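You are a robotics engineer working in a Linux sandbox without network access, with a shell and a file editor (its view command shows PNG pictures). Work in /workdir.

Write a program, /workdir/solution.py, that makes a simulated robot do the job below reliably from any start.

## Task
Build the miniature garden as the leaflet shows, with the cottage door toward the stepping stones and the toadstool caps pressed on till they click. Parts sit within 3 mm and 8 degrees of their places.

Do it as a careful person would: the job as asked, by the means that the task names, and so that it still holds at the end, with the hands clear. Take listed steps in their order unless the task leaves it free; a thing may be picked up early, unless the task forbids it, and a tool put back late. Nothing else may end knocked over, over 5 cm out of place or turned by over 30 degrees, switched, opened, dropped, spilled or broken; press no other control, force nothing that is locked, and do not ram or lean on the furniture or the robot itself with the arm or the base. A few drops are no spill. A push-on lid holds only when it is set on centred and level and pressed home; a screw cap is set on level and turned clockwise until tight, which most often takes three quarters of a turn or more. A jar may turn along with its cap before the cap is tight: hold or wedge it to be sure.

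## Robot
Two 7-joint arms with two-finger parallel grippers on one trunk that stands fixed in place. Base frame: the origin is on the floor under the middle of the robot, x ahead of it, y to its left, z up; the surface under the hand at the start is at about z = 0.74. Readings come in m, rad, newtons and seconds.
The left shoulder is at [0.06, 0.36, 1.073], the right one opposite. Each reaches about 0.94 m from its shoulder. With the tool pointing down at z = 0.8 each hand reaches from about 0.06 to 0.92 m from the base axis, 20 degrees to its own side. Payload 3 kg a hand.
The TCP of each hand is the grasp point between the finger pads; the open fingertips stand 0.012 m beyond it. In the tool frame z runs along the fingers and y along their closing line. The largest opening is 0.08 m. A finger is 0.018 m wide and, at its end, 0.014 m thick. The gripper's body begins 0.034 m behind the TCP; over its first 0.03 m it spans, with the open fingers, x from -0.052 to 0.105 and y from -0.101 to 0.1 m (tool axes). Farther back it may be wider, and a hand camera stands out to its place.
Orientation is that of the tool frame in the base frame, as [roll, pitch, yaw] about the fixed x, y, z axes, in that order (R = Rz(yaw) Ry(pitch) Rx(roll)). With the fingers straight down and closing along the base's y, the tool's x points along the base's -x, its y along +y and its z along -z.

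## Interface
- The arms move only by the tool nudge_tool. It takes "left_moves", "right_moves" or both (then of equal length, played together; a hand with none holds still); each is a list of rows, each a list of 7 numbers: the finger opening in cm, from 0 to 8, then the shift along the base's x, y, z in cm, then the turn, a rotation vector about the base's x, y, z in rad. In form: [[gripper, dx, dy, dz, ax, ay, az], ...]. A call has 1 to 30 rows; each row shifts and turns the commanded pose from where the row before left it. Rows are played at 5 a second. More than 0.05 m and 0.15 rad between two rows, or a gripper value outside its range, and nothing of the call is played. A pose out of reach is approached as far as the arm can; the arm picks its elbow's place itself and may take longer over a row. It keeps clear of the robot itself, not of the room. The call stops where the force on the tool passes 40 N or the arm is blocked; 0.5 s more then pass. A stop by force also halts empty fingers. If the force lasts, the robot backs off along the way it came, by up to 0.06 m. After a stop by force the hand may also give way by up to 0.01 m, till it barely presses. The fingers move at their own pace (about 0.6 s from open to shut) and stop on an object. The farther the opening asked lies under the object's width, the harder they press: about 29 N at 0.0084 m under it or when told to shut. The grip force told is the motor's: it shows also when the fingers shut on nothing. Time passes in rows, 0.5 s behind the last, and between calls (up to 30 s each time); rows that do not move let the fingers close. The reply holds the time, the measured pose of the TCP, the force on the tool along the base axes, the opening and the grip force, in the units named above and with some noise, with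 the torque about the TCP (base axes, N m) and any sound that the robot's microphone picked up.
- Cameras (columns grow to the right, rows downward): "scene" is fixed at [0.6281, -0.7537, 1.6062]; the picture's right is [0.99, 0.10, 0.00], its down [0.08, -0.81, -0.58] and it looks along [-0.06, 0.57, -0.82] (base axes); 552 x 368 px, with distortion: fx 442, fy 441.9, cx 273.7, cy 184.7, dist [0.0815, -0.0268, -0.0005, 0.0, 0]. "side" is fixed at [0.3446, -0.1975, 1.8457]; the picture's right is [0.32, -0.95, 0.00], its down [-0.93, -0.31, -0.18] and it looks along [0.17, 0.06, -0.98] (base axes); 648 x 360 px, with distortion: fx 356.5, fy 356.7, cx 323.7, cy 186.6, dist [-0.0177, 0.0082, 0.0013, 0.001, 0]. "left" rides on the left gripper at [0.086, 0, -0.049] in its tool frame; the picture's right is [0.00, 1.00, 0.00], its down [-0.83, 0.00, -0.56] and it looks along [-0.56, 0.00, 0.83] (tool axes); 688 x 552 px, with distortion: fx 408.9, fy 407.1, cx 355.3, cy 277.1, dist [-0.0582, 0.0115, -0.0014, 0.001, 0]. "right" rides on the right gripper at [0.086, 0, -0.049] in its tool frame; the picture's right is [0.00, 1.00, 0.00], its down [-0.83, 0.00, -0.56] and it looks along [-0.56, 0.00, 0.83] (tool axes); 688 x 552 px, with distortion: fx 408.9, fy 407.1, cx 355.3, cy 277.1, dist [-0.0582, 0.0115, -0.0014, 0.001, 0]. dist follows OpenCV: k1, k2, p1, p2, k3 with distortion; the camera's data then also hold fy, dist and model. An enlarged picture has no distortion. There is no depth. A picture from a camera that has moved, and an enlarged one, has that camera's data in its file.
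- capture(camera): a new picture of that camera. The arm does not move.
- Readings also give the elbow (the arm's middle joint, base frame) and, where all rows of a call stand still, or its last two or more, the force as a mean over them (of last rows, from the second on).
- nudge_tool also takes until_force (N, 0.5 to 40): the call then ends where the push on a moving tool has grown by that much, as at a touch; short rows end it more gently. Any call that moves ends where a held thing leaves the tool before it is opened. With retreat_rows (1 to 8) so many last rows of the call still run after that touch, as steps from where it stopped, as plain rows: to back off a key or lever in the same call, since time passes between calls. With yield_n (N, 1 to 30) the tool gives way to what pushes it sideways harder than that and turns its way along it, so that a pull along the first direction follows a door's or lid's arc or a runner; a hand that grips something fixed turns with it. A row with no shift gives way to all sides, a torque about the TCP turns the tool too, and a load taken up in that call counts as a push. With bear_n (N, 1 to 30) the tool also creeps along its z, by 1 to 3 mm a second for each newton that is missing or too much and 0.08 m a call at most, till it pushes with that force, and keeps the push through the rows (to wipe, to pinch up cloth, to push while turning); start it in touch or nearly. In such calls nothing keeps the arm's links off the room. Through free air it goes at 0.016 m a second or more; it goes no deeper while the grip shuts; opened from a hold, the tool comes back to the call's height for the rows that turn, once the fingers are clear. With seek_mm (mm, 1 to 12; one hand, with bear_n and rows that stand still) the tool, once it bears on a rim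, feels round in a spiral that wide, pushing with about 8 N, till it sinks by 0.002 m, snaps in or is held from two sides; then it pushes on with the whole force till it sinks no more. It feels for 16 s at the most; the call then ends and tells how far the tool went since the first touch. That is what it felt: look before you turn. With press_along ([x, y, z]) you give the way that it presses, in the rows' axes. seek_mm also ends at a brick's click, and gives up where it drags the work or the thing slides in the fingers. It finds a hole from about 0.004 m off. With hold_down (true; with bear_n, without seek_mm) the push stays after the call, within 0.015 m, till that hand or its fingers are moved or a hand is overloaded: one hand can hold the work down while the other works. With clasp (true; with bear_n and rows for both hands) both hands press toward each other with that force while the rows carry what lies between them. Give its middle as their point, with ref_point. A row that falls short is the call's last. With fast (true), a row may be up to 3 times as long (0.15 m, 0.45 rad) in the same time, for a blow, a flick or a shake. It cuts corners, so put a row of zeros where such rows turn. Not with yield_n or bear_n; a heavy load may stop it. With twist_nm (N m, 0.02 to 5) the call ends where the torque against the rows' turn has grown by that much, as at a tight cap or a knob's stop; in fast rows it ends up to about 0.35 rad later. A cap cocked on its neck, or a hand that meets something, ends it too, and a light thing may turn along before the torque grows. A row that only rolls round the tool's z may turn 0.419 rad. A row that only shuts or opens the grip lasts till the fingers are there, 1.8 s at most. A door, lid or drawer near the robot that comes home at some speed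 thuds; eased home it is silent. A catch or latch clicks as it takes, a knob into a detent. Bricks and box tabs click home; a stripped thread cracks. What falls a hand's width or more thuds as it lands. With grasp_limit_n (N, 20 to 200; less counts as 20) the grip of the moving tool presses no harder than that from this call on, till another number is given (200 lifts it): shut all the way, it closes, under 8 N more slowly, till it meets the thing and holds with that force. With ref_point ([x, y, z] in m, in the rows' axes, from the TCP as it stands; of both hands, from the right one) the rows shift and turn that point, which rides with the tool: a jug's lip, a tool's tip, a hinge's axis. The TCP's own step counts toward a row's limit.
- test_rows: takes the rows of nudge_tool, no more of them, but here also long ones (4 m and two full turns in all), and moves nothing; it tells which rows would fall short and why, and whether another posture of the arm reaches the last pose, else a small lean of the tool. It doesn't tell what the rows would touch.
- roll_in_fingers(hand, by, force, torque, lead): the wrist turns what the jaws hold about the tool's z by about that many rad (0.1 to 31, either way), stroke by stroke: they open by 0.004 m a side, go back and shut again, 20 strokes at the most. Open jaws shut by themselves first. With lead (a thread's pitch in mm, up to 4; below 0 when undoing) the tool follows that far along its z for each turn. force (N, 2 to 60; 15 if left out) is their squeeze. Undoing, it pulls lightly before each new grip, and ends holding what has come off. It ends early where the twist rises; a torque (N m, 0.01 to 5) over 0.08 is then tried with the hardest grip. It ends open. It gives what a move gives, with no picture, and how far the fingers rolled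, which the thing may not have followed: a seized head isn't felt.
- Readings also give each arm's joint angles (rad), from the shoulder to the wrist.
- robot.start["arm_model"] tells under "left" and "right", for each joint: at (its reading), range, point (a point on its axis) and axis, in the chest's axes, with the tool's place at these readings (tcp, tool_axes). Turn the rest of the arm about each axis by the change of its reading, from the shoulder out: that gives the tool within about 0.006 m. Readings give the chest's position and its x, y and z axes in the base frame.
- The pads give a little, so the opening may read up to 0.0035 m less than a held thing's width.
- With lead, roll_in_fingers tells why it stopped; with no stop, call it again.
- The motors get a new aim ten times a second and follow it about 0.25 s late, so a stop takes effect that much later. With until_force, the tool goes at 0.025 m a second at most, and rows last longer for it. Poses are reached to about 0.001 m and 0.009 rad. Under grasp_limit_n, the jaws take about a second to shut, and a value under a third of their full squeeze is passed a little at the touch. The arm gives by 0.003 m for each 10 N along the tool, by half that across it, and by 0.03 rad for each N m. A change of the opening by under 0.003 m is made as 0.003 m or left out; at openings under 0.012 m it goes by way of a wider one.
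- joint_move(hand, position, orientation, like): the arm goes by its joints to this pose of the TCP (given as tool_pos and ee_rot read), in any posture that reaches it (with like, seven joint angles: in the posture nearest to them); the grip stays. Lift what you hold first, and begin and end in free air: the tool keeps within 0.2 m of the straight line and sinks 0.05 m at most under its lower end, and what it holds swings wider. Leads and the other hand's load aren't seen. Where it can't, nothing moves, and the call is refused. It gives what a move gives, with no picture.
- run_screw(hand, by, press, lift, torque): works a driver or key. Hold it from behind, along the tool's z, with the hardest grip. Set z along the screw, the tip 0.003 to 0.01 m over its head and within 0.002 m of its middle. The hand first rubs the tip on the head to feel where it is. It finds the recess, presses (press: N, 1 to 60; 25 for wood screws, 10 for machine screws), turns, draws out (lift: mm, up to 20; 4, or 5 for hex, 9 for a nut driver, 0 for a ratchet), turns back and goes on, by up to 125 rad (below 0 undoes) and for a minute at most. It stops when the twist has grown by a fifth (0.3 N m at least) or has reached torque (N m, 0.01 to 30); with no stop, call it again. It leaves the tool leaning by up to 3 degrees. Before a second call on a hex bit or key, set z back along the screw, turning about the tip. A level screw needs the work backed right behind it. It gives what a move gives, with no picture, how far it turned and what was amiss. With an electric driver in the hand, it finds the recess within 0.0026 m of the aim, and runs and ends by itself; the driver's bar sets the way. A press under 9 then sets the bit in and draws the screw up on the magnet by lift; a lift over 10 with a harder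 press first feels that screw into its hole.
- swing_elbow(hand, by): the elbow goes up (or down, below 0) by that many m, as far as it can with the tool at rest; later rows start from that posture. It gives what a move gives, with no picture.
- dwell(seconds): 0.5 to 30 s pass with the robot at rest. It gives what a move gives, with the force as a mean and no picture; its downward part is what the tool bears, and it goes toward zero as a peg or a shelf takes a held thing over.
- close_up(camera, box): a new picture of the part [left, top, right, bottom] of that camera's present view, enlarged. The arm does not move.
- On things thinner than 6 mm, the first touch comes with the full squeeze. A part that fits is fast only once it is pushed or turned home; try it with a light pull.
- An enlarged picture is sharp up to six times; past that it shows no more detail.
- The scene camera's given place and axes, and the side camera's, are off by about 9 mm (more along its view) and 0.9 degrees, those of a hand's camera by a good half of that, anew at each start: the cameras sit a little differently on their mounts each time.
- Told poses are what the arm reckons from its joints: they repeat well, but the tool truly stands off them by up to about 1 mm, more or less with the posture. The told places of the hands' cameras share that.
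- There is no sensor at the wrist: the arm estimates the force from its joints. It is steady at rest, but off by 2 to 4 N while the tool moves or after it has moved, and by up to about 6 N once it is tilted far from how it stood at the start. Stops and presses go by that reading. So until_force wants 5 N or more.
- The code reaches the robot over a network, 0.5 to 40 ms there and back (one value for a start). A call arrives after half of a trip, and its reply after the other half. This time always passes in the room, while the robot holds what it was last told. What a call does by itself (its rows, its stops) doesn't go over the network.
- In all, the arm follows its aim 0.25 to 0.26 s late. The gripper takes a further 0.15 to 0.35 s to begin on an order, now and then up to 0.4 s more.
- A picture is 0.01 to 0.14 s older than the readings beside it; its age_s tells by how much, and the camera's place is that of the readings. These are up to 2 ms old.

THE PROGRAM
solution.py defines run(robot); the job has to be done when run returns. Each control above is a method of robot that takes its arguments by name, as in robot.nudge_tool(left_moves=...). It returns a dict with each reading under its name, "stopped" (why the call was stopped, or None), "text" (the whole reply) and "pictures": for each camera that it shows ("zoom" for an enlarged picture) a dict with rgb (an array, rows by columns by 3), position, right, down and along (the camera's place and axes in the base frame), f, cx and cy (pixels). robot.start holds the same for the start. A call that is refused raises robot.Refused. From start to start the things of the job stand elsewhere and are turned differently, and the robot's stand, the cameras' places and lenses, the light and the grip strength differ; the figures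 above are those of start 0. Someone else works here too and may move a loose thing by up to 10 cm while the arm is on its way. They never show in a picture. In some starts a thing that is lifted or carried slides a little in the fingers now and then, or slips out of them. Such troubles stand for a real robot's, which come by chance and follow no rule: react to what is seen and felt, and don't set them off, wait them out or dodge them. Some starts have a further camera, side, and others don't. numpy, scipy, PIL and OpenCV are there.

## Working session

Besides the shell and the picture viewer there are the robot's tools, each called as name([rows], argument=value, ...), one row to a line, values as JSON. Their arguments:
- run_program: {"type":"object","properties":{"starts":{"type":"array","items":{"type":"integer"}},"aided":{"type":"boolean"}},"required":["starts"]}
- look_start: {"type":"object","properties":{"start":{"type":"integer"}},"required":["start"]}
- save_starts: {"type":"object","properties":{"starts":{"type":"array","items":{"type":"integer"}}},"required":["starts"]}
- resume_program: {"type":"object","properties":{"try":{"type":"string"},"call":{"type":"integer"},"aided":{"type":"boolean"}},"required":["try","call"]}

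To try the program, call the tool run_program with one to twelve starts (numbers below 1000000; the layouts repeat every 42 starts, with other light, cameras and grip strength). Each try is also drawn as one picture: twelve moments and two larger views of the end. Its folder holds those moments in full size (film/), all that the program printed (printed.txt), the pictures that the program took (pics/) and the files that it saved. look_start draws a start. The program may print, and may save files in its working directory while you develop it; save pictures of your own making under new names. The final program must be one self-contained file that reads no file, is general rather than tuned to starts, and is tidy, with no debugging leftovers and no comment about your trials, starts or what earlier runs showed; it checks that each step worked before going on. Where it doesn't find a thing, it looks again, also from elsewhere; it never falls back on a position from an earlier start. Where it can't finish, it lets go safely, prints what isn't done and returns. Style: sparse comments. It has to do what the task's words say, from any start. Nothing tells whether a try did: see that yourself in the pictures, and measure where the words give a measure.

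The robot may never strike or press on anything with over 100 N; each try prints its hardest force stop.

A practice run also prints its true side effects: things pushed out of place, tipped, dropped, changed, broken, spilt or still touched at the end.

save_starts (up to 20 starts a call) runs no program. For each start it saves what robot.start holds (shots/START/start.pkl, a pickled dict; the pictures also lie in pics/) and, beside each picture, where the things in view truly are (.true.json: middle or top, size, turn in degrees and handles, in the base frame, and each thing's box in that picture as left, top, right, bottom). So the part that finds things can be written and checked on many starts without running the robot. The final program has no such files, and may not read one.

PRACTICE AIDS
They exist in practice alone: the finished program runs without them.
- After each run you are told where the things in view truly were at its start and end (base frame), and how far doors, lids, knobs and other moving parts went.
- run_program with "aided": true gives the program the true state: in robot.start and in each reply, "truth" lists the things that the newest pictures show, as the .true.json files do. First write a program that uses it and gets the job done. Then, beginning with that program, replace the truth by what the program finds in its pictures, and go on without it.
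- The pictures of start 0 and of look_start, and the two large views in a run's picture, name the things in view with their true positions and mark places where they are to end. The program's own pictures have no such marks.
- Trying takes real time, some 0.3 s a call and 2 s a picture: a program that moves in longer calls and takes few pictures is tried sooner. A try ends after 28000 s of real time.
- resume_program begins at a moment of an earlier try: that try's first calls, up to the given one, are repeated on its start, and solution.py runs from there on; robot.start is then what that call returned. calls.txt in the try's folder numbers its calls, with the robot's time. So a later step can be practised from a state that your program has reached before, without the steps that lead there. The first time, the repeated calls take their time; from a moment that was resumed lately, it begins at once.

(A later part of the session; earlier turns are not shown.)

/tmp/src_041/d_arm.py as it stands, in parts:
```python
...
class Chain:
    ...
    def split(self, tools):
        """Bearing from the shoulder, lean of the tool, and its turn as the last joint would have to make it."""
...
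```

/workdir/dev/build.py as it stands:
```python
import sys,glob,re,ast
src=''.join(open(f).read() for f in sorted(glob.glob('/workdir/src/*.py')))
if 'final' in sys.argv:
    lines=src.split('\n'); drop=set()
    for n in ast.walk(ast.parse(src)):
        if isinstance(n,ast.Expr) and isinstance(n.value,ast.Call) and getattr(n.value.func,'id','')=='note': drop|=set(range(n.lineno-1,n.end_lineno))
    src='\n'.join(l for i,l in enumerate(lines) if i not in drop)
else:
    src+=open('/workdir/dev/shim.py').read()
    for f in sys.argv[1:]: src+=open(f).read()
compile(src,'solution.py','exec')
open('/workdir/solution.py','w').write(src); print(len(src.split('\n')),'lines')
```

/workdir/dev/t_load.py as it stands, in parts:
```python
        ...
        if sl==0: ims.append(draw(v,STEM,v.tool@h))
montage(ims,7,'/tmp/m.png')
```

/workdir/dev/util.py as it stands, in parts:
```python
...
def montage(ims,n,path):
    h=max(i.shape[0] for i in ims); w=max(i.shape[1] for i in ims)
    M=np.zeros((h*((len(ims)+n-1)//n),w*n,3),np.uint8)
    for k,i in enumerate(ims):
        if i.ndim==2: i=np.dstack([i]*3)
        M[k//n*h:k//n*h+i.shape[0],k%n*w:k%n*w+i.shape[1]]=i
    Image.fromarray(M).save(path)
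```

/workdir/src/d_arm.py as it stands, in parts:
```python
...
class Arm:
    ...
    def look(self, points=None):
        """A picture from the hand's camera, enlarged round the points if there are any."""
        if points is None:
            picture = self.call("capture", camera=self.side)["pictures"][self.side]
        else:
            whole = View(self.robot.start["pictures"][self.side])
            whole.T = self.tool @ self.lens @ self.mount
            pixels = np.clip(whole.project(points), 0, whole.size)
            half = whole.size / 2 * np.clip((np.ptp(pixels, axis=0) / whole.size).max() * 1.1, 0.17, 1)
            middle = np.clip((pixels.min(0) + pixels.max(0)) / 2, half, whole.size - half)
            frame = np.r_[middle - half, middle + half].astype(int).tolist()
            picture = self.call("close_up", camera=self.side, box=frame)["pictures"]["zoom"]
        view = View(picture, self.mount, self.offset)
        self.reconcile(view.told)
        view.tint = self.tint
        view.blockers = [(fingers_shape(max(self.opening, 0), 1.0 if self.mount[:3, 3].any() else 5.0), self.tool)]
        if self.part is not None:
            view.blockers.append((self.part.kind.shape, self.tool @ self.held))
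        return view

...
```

View /workdir/runs/041_start190/film.png

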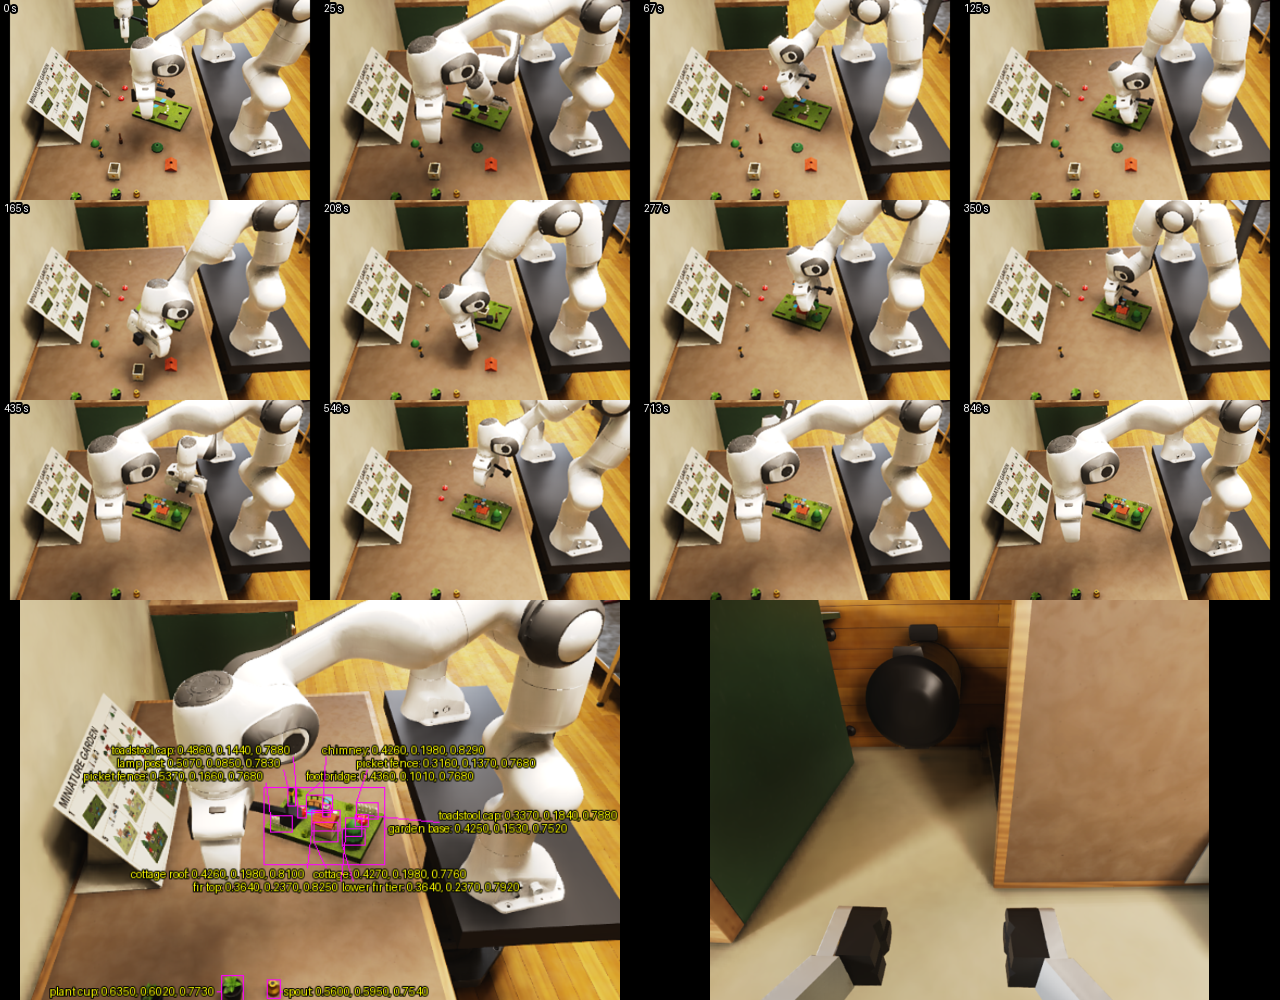

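```bash
cd /workdir; sed -n 1,179p src/b_kit.py | grep -n -E "COTTAGE|ROOF|CHIMNEY|SLOTS|HOLES|LAWN =|def cottage|def roof" ; grep -n -A14 "def seat" src/g_world.py; grep -n -A16 "def in_place" src/g_world.py; sed -n '/^def cottage/,/^def lamp/p' src/b_kit.py | head -60; cat dev/shim.py
```

```text
6:HOLES = [(-94, 45), (-92, -15), (58, 22), (104, -20)]
7:SLOTS = [(-20, 40, 49, 41), (35, -40, 67, 27), (-88, -66, 57, 13), (92, 66, 57, 13)]
18:def cottage_solids():
30:def roof_solids():
127:COTTAGE = Kind("cottage", cottage_solids(), 360, True, 7.5,
133:ROOF = Kind("cottage roof", roof_solids(), 180, True, 7,
138:CHIMNEY = Kind("chimney", [square([(8.6, 0), (10.6, 1), (10.6, 29.1)], "grey"),
158:LOOKALIKES = {STEM: CHIMNEY, CHIMNEY: STEM}
162:STEPS = [(TRUNK, (-94, 45, FLOOR), None), (COTTAGE, (-20, 40, FLOOR), None),
163:         (TIER, (-94, 45, 40), 0), (ROOF, (-20, 40, 55), 1),
164:         (TOP, (-94, 45, 64), 0), (CHIMNEY, (-20, 40, 70), 3),
109:    def seat(self, step):
110-        """Where the part of a step belongs: on the base, or on the part that carries it."""
111-        _, seat, on = STEPS[step]
112-        if on is None:
113-            return self.base @ pose(seat)
114-        support = self.built(on)
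115-        yaw = yaw_of(support.T if support.kind.keyed else self.base)
116-        return pose(carry(support.T, np.subtract(seat, STEPS[on][1])), yaw=yaw)
117-
118-    def in_place(self, part):
119-        kind, seat, _ = STEPS[part.step]
120-        off = inv(self.base @ pose(seat)) @ part.T
121-        askew = abs(wrap(yaw_of(off), kind.period)) if kind.keyed else 0
122-        return norm(off[:2, 3]) < 2.8 and abs(off[2, 3]) < 2.8 and max(tilt_of(off), askew) < rad(7)
123-
118:    def in_place(self, part):
119-        kind, seat, _ = STEPS[part.step]
120-        off = inv(self.base @ pose(seat)) @ part.T
121-        askew = abs(wrap(yaw_of(off), kind.period)) if kind.keyed else 0
122-        return norm(off[:2, 3]) < 2.8 and abs(off[2, 3]) < 2.8 and max(tilt_of(off), askew) < rad(7)
123-
124-    def study(self, views):
125-        """Surveys of the views in which the leaflets and the garden count as background."""
126-        behind = self.scenery() + [(p.kind.shape, p.T) for p in self.parts if p.step is not None]
127-        surveys = [Survey(v, self.table, Ground.holds(self.mat, v.on_level(v.pixels(), self.table)) & ~v.covered(behind, 2))
128-                   for v in views]
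129-        for s in surveys:
130-            lawn = s.view.covered([(SLAB, self.base), (SHRUBS, self.base)], 3)
131-            s.odd[lawn] *= np.clip(1 - 3 * match(s.colour[lawn], *COLOURS["lawn"]), 0, 1)
132-        return surveys
133-
134-    def take_stock(self, surveys, wanted, fallen, least=1.0):
def cottage_solids():
    arch = [(-10 + 7 * np.cos(a), 31.3 + 4.5 * np.sin(a)) for a in np.linspace(0, np.pi, 7)]
    solids = [box(pm(24), pm(20), (1, 12), "grey"), box(pm(23), pm(19), (0, 1), "grey"),
              prism([(-17, 12), (-3, 12)] + arch, (-20.6, -20), 1, "door"),
              box(pm(6, 11), (-20.5, -20), (26, 38.5), "yellow")]
    for s in (-1, 1):
        solids += [box(pm(23.95), (s * 19.95, s * 16.4), (12, 51.7), "cream"),
                   box((s * 23.95, s * 20.4), pm(19.95), (12, 51.7), "cream"),
                   box((s * 24, s * 24.5), pm(6), (26, 38.5), "yellow")]
    return solids


def roof_solids():
    gable = [(-25, 7.1), (25, 7.1), (-25, 11), (25, 11), (0, 30.9)]
    solids = [box(pm(20), pm(16), (0, 7.1), "tile")]
    for s in (-1, 1):
        solids += [prism(gable, (s * 5.75, s * 26.95), 0, "tile"),
                   prism([(s * 25, 7.1), (s * 25, 11), (s * 5.75, 7.1), (s * 5.75, 26.3)], pm(5.75), 0, "tile")]
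    return solids


def bridge_solids():
    def rail(x):
        return 33.5 - 6.5 * (x / 27) ** 2

    def deck(x):
        return 20.4 - 9.4 * (x / 33) ** 2

    planks, rails = np.linspace(-33, 33, 10), np.linspace(-28.3, 28.3, 7)
    solids = [box(pm(33), pm(13), (1, 7.5), "blue"), box(pm(32), pm(12), (0, 1), "blue")]
    solids += [prism([(x, deck(x) - d) for x in ends for d in (0, 2.6)], pm(13), 1, "plank")
               for ends in zip(planks, planks[1:])]
    for y in pm(11.5):
        solids += [box(pm(1.45, x), pm(1.45, y), (deck(x) - 1, rail(x)), "rail") for x in (-26, -9, 9, 26)]
        solids += [Solid([(x, y + u, rail(x) + v) for x in ends for u, v, _ in ring(1.55, 0, 10)], "rail")
                   for ends in zip(rails, rails[1:])]
    return solids


def fence_solids():
    solids = [box(pm(28), pm(6), (1, 7.5), "grass"), box(pm(27), pm(5), (0, 1), "grass")]
    solids += [prism([(x - 3, 7.5), (x + 3, 7.5), (x - 3, 33.5), (x + 3, 33.5), (x, 37.4)], pm(1.9), 1, "white")
               for x in (np.arange(6) - 2.5) * 9.6]
    return solids + [box(pm(24), pm(0.9), pm(1.5, z), "white") for z in (15, 28)]


class Kind:
    """A kind of part.

    period: the turn after which it looks the same (0: round); keyed: whether its turn matters in the garden.
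    entry: how far it sinks from first touch to its seat.
    grips: (directions of the closing line in degrees, width, height of the pads, least height of the fingertips,
    shifts across, penalty).
    """

    def __init__(self, name, solids, period, keyed, entry, grips):
        self.name, self.shape, self.keyed, self.entry, self.grips = name, Shape(solids), keyed, entry, grips
        self.period = rad(period)
        self.cloud = skin(self.shape, 4.0)
        self.span = norm(self.shape.points[:, :2], axis=1).max()


# ---------------------------------------------------------------- development only
import time as _time, pickle as _pickle, traceback as _tb
np.set_printoptions(precision=2, suppress=True, linewidth=200)
_LOG, _N, _F = [], [0], []


def note(*words, views=(), part=None, edges=None, world=None):
    if not _F:
        _F.append(open("notes.txt", "w"))
    print(_N[0], *[round(float(w), 2) if isinstance(w, (float, np.floating)) else w for w in words], file=_F[0], flush=True)
    if world is not None:
        _pickle.dump({**vars(world), "parts": [(p.kind.name, p.T, p.step) for p in world.parts]}, open("world.pkl", "wb"))
    for v in views[-1:]:
        fn, T = (part[0].edges, part[1]) if part else edges
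        im = v.rgb.copy()
        pts = carry(T, fn(carry(inv(T), v.eye))[0])
        for q in v.project(pts[v.unhidden(pts)]):
            cv2.circle(im, (int(np.clip(q[0], -99, 999) * 8), int(np.clip(q[1], -99, 999) * 8)), 7, (255, 0, 255), -1, cv2.LINE_AA, 3)
        cv2.imwrite("dbg_%03d_%s.jpg" % (_N[0], str(words[0])), im[::-1, ::-1, ::-1])


class _Rec:
    def __init__(self, robot):
        self._r, self.start, self.Refused = robot, robot.start, robot.Refused

    def __getattr__(self, name):
        def call(**k):
            _N[0] += 1
            r = getattr(self._r, name)(**k)
            _LOG.append((name, k, {**r, "pictures": {c: {**p, "rgb": None} for c, p in r.get("pictures", {}).items()}}))
            return r
        return call


def _verdict(rec):
    th = rec.capture(camera="scene")["truth"]
    th = th["things"] if isinstance(th, dict) else th
    P = lambda t: pose((t["centre"][0] * 1000, t["centre"][1] * 1000, t["foot_top_z"][0] * 1000), yaw=rad(t["yaw"]))
    base, bad, worst = [P(t) for t in th if t["name"] == "garden base"][0], [], np.zeros(3)
    for kind, seat, _ in STEPS[:14]:
        c = [(inv(base @ pose(seat)) @ P(t), t["tilt"]) for t in th if t["name"] == kind.name]
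        if not c:
            bad.append(kind.name + " unseen")
            continue
        o, tilt = min(c, key=lambda o: norm(o[0][:3, 3]))
        e = np.array([norm(o[:2, 3]), abs(o[2, 3]), max(tilt, abs(deg(wrap(yaw_of(o), kind.period))) if kind.keyed else 0)])
        if (e > (3, 3, 8)).any():
            bad.append(f"{kind.name} {e.round()}")
        else:
            worst = np.maximum(worst, e)
    print("VERDICT", bad[:3] or "ok", len(bad), worst)


_run = run


def run(robot):
    t = _time.time()
    try:
        rec = _Rec(robot)
        _run(rec)
        if "truth" in robot.start:
            _verdict(rec)
    except Exception:
        print(_tb.format_exc()[-700:])
    finally:
        print("real time", round(_time.time() - t), "cpu", round(_time.process_time()))
        _pickle.dump((robot.start, _LOG), open("log.pkl", "wb"))
```

```bash
cd /workdir; python3 dev/build.py
```

```text
2361 lines
```

run_program(starts=[190], aided=true)

```text
start 190: the program ran to its end; ended at 664 s after 344 calls; force stops 0; side effects: none; picture: runs/042_start190/film.png
truly, at the start (base frame, m): garden base middle [0.425, 0.153, 0.752], turned -29.0 degrees; cottage middle [0.646, 0.5, 0.766], turned 83.0 degrees; footbridge middle [0.429, -0.081, 0.758], turned -22.0 degrees; picket fence middle [0.765, -0.081, 0.758], turned -42.0 degrees; picket fence middle [0.722, -0.015, 0.758], turned 131.0 degrees; fir trunk middle [0.63, 0.334, 0.774], turned -65.0 degrees; toadstool stem middle [0.592, -0.291, 0.757], turned 39.0 degrees; toadstool stem middle [0.733, 0.078, 0.757], turned -170.0 degrees; lamp post middle [0.71, 0.402, 0.773], turned -92.0 degrees; cottage roof middle [0.415, 0.478, 0.755], turned -97.0 degrees; chimney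 middle [0.694, 0.253, 0.759], turned 48.0 degrees; lower fir tier middle [0.466, 0.378, 0.752], turned 138.0 degrees; fir top middle [0.746, 0.333, 0.761], turned 98.0 degrees; toadstool cap middle [0.62, -0.057, 0.749], turned -87.0 degrees; toadstool cap middle [0.638, 0.031, 0.749], turned -179.0 degrees; spout middle [0.56, 0.595, 0.754], turned -90.0 degrees
truly, at the end (base frame, m): garden base middle [0.425, 0.153, 0.752], turned -29.0 degrees; cottage middle [0.426, 0.197, 0.776], turned -29.0 degrees; footbridge middle [0.436, 0.1, 0.768], turned -29.0 degrees; picket fence middle [0.316, 0.138, 0.768], turned -29.0 degrees; picket fence middle [0.537, 0.166, 0.768], turned -29.0 degrees; toadstool stem middle [0.487, 0.144, 0.767], turned 70.0 degrees; toadstool stem middle [0.337, 0.183, 0.767], turned 176.0 degrees; lamp post middle [0.506, 0.085, 0.783], turned -119.0 degrees; cottage roof middle [0.426, 0.198, 0.81], turned -29.0 degrees; chimney middle [0.426, 0.198, 0.829], turned 61.0 degrees; lower fir tier middle [0.364, 0.236, 0.792], turned 106.0 degrees; fir top middle [0.364, 0.237, 0.825], turned 81.0 degrees; toadstool cap middle [0.487, 0.144, 0.788], turned -18.0 degrees; toadstool cap middle [0.337, 0.183, 0.788], turned 167.0 degrees; plant cup middle [0.635, 0.602, 0.773], turned -90.0 degrees; spout middle [0.56, 0.595, 0.754], turned -90.0 degrees
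The garden is built.
VERDICT ok 0 [2.02 0.   0.  ]
real time 827 cpu 152
```

```bash
cd /workdir; cp /tmp/final_041.py solution.py; grep -n -E "stopped|MISHAP|STEP|pads|calibrated|press " runs/042_start190/notes.txt | cut -c1-210 | grep -v "push on the tool\|has grown" | head -70
```

```text
14:21 pads [0.09 0.05 0.42] 0.94
15:21 calibrated right 7 [424.56 152.53 740.06] -28.75 [ 6.55 -2.14  3.77] [-1.52  2.42 -6.35] 0.98
28:40 pads [-0.41 -0.2   0.19] 0.94
29:40 calibrated left 9 [425.29 152.78 740.36] -28.78 [ 3.15 -0.52 -2.46] [0.62 7.98 1.06] 0.96
48:40 STEP 0 fir trunk
58:53 stopped stopped in row 8 (left hand): the force on the tool changed by as much as was asked; the commanded pose now lies on the row's line, as far along as the tool got [0.3 1.  1.9] 7.0
61:58 STEP 1 cottage
73:76 stopped stopped in row 8 (left hand): the force on the tool changed by as much as was asked; the commanded pose now lies on the row's line, as far along as the tool got [-0.3  2.2  0.7] 39.4
76:81 STEP 2 lower fir tier
86:95 stopped stopped in row 23 (left hand): the force on the tool changed by as much as was asked; the commanded pose now lies on the row's line, as far along as the tool got [ 0.  -0.5  1.7] 50.6
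89:100 STEP 3 cottage roof
99:113 stopped stopped in row 8 (left hand): the force on the tool changed by as much as was asked; the commanded pose now lies on the row's line, as far along as the tool got [ 0.9 -1.   1.4] 53.8
102:118 STEP 4 fir top
112:132 stopped stopped in row 11 (left hand): the force on the tool changed by as much as was asked; the commanded pose now lies on the row's line, as far along as the tool got [0.6 0.1 1.9] 36.2
115:137 STEP 5 chimney
125:152 stopped stopped in row 12 (left hand): the force on the tool changed by as much as was asked; the commanded pose now lies on the row's line, as far along as the tool got [-1.   0.7  1.3] 13.4
128:157 STEP 6 footbridge
138:170 stopped stopped in row 8 (left hand): the force on the tool changed by as much as was asked; the commanded pose now lies on the row's line, as far along as the tool got [-0.7  1.8  1.1] 25.9
141:175 STEP 7 lamp post
151:188 stopped stopped in row 8 (left hand): the force on the tool changed by as much as was asked; the commanded pose now lies on the row's line, as far along as the tool got [-1.9  1.3  0.8] 12.5
154:193 STEP 8 picket fence
164:207 stopped stopped in row 8 (right hand): the force on the tool changed by as much as was asked; the commanded pose now lies on the row's line, as far along as the tool got [-0.8 -1.7 -1.1] 53.4
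167:212 STEP 9 picket fence
178:227 stopped stopped in row 8 (right hand): the force on the tool changed by as much as was asked; the commanded pose now lies on the row's line, as far along as the tool got [-1.4 -0.9  0.5] 3.2
181:232 STEP 10 toadstool stem
193:251 STEP 11 toadstool stem
205:269 STEP 12 toadstool cap
215:284 stopped stopped in row 8 (right hand): the force on the tool changed by as much as was asked; the commanded pose now lies on the row's line, as far along as the tool got [-1.  -0.8  1.3] 30.7
217:285 press [0.78 0.4  0.54] [-1.4 -1.1  9.2] 
218:286 press [ 0.58  0.9  -0.46] [-0.4 -1.9 15. ] snap
220:291 STEP 13 toadstool cap
231:305 press [ 0.58  1.35 -1.35] [-2.  -5.2 16.9] snap
```

```bash
cd /workdir; cmp solution.py /tmp/final_041.py && echo final; awk '{printf "%s:%s%s ", $1, int($2), substr($4,1,2)} END{print ""}' runs/041_start190/calls.txt | cut -c2200-6000; ls runs/041_start190/pics/*.png | wc -l
```

```text
final
6:474nu 237:474cl 238:481nu 239:481cl 240:483nu 241:485nu 242:487nu 243:489nu 244:491nu 245:491cl 246:495nu 247:495ca 248:495cl 249:498nu 250:499nu 251:500nu 252:501nu 253:502nu 254:505nu 255:511nu 256:516nu 257:516ca 258:519nu 259:519ca 260:524nu 261:524ca 262:545nu 263:545ca 264:545cl 265:545cl 266:545cl 267:545cl 268:546cl 269:546cl 270:549nu 271:549ca 272:549cl 273:549cl 274:549cl 275:549cl 276:549cl 277:549cl 278:555nu 279:555ca 280:555cl 281:555cl 282:555cl 283:556cl 284:556cl 285:556cl 286:567nu 287:567cl 288:570nu 289:570cl 290:578nu 291:584nu 292:584cl 293:586nu 294:588nu 295:590nu 296:594nu 297:594cl 298:594cl 299:602nu 300:604sw 301:605nu 302:609nu 303:610cl 304:612nu 305:614nu 306:616nu 307:618nu 308:621nu 309:621cl 310:626nu 311:630nu 312:632nu 313:633nu 314:637nu 315:638nu 316:640nu 317:642nu 318:645nu 319:647nu 320:647ca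 321:650nu 322:650ca 323:654nu 324:654ca 325:668nu 326:673nu 327:673cl 328:674nu 329:676nu 330:678nu 331:682nu 332:682cl 333:682cl 334:688nu 335:688ca 336:688cl 337:691nu 338:692nu 339:694nu 340:695nu 341:696nu 342:698nu 343:701nu 344:701cl 345:706nu 346:706cl 347:708nu 348:710nu 349:712nu 350:716nu 351:716cl 352:721nu 353:721ca 354:721cl 355:724nu 356:725nu 357:727nu 358:728nu 359:730nu 360:732nu 361:735nu 362:735cl 363:741nu 364:741cl 365:743nu 366:745nu 367:747nu 368:750nu 369:750cl 370:750cl 371:757nu 372:757cl 373:757cl 374:757cl 375:763nu 376:764nu 377:766nu 378:768nu 379:769nu 380:770nu 381:772nu 382:774nu 383:777nu 384:777cl 385:783nu 386:783cl 387:785nu 388:787nu 389:788nu 390:792nu 391:792cl 392:796nu 393:796cl 394:796cl 395:799nu 396:800nu 397:802nu 398:803nu 399:805nu 400:806nu 401:808nu 402:810nu 403:813nu 404:813cl 405:819nu 406:823nu 407:823ca 408:823cl 409:823cl 410:824cl 411:824cl 412:824cl 413:824cl 414:824cl 415:824cl 416:827nu 417:827ca 418:827cl 419:827cl 420:827cl 421:827cl 422:827cl 423:827cl 424:828cl 425:828cl 426:834nu 427:834ca 428:834cl 429:834cl 430:834cl 431:834cl 432:834cl 433:834cl 434:834cl 435:834cl 436:841nu 437:846nu 
168
```

```bash
cd /workdir/dev; cat > /tmp/v.py <<'EOF'
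import glob,os,sys,numpy as np,cv2
from util import *
run='/workdir/runs/041_start190'
calls=[l.split() for l in open(run+'/calls.txt')]
pc=[c[0] for c in calls if c[3] in('capture','close_up')]
files=[f for f in sorted(glob.glob(run+'/pics/*.png'),key=lambda f:int(os.path.basename(f).split('_')[0])) if not os.path.basename(f).startswith('000')]
print(len(pc),len(files))
ims=[]
for n,f in zip(pc,files):
    if int(n) in map(int,sys.argv[1:]):
        i=cv2.resize(np.array(Image.open(f).convert('RGB'))[::-1,::-1].copy(),(400,320),interpolation=cv2.INTER_AREA); cv2.putText(i,n,(5,20),0,.7,(255,0,0),2); ims.append(i)
montage(ims,4,'/tmp/m.png')
EOF
PYTHONPATH=. python3 /tmp/v.py 237 239 245 247 248 257 259 261 287 289 292 297; awk '$1>205&&$1<238{printf "%s:%s%s ", $1, int($2), substr($4,1,2)} END{print ""}' ../runs/041_start190/calls.txt
```

```text
206:415cl 207:420nu 208:420ca 209:420cl 210:423nu 211:424nu 212:426nu 213:427nu 214:429nu 215:431nu 216:434nu 217:434cl 218:441nu 219:441cl 220:443nu 221:445nu 222:447nu 223:450nu 224:450cl 225:457nu 226:459sw 227:460nu 228:460ca 229:460cl 230:462nu 231:463nu 232:466nu 233:467nu 234:468nu 235:470nu 236:474nu 237:474cl Traceback (most recent call last):
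  File "/tmp/v.py", line 1, in <module>
    import glob,os,sys,numpy as np,cv2
ModuleNotFoundError: No module named 'cv2'
```

View /tmp/m.png

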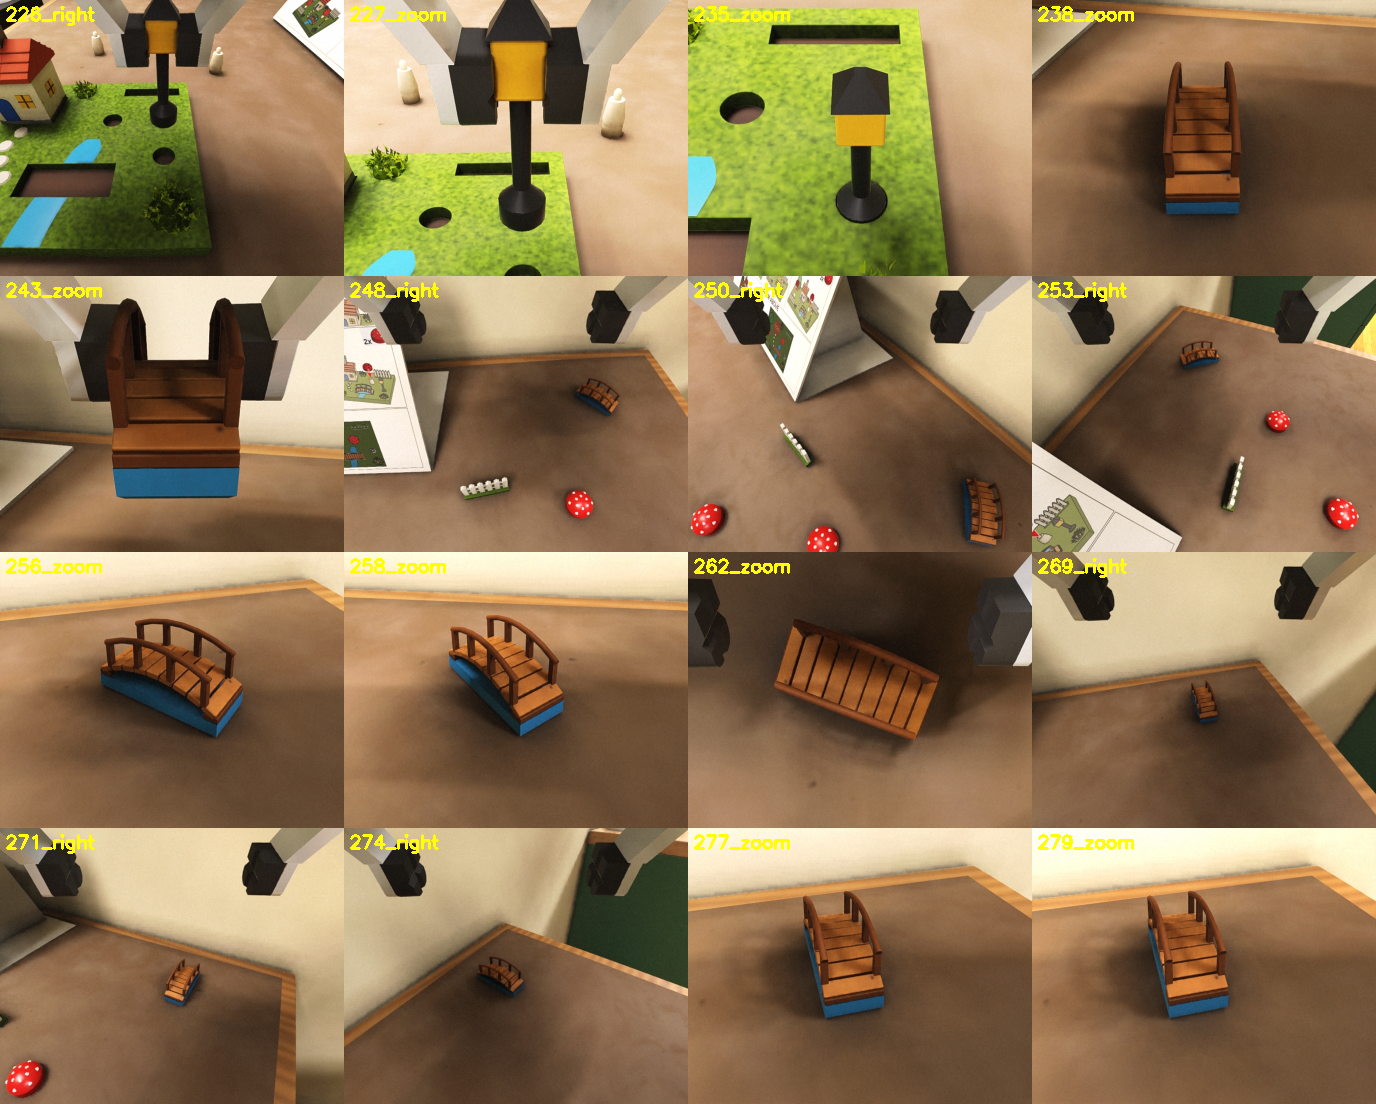

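```bash
cd /workdir/dev; cp /tmp/v.py t_v190.py; python3 t_v190.py 237 239 245 247 248 257 259 261 287 289 292 297
```

```text
164 164
```

View /tmp/m.png

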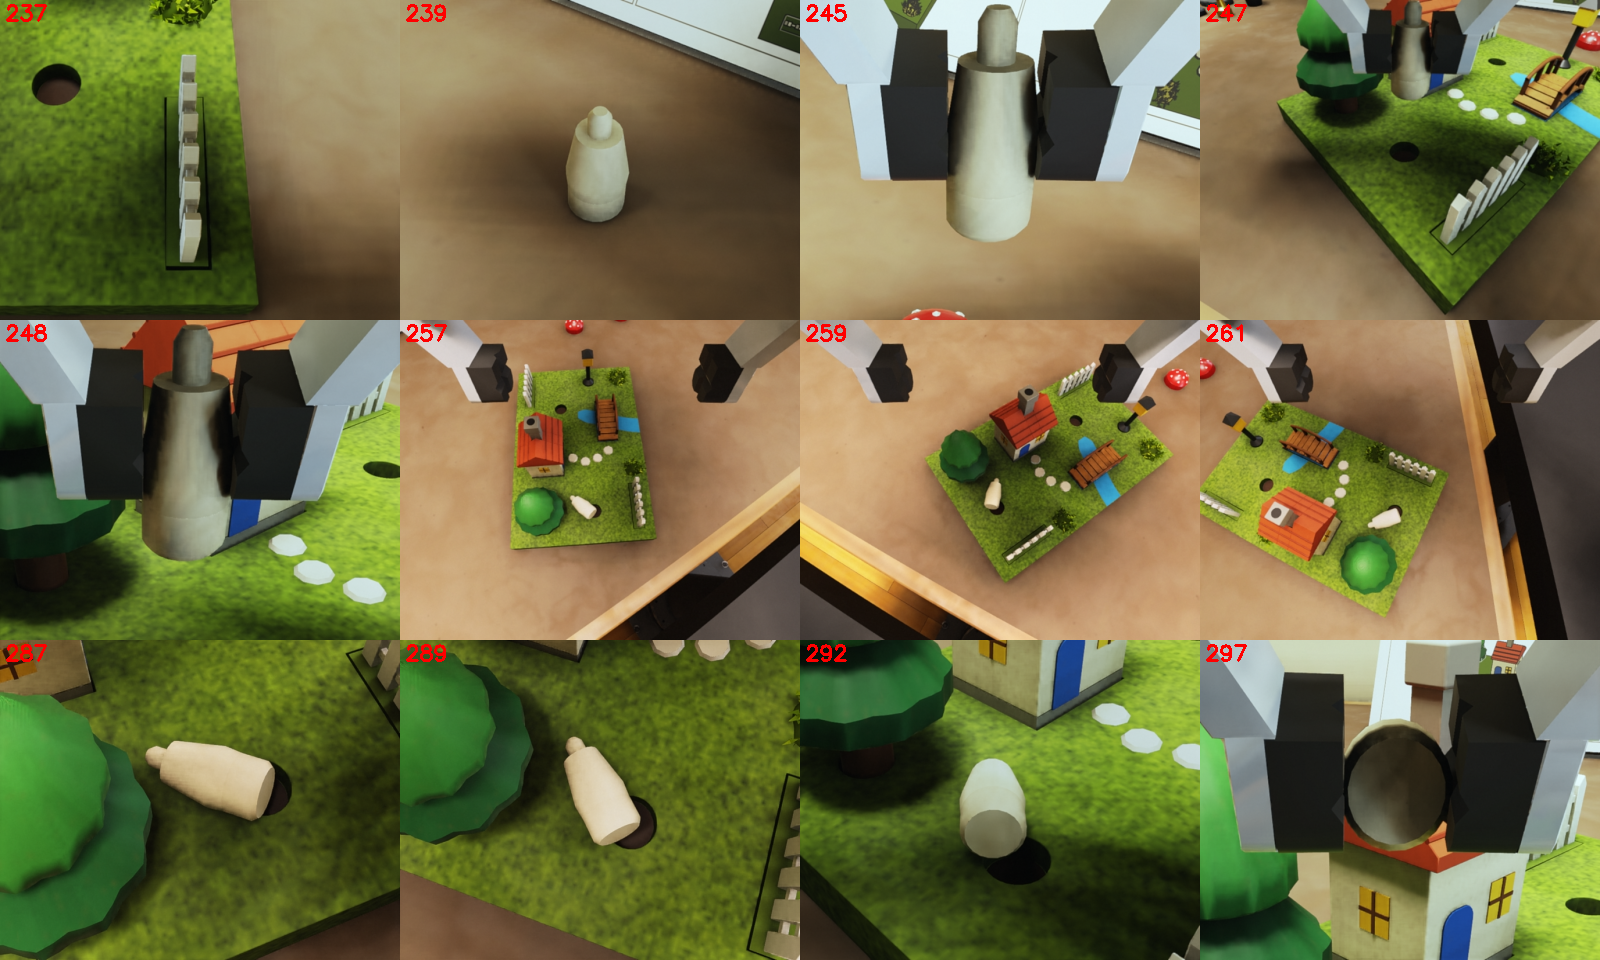

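```bash
cd /workdir; cmp solution.py /tmp/final_041.py && echo final
```

```text
final
```

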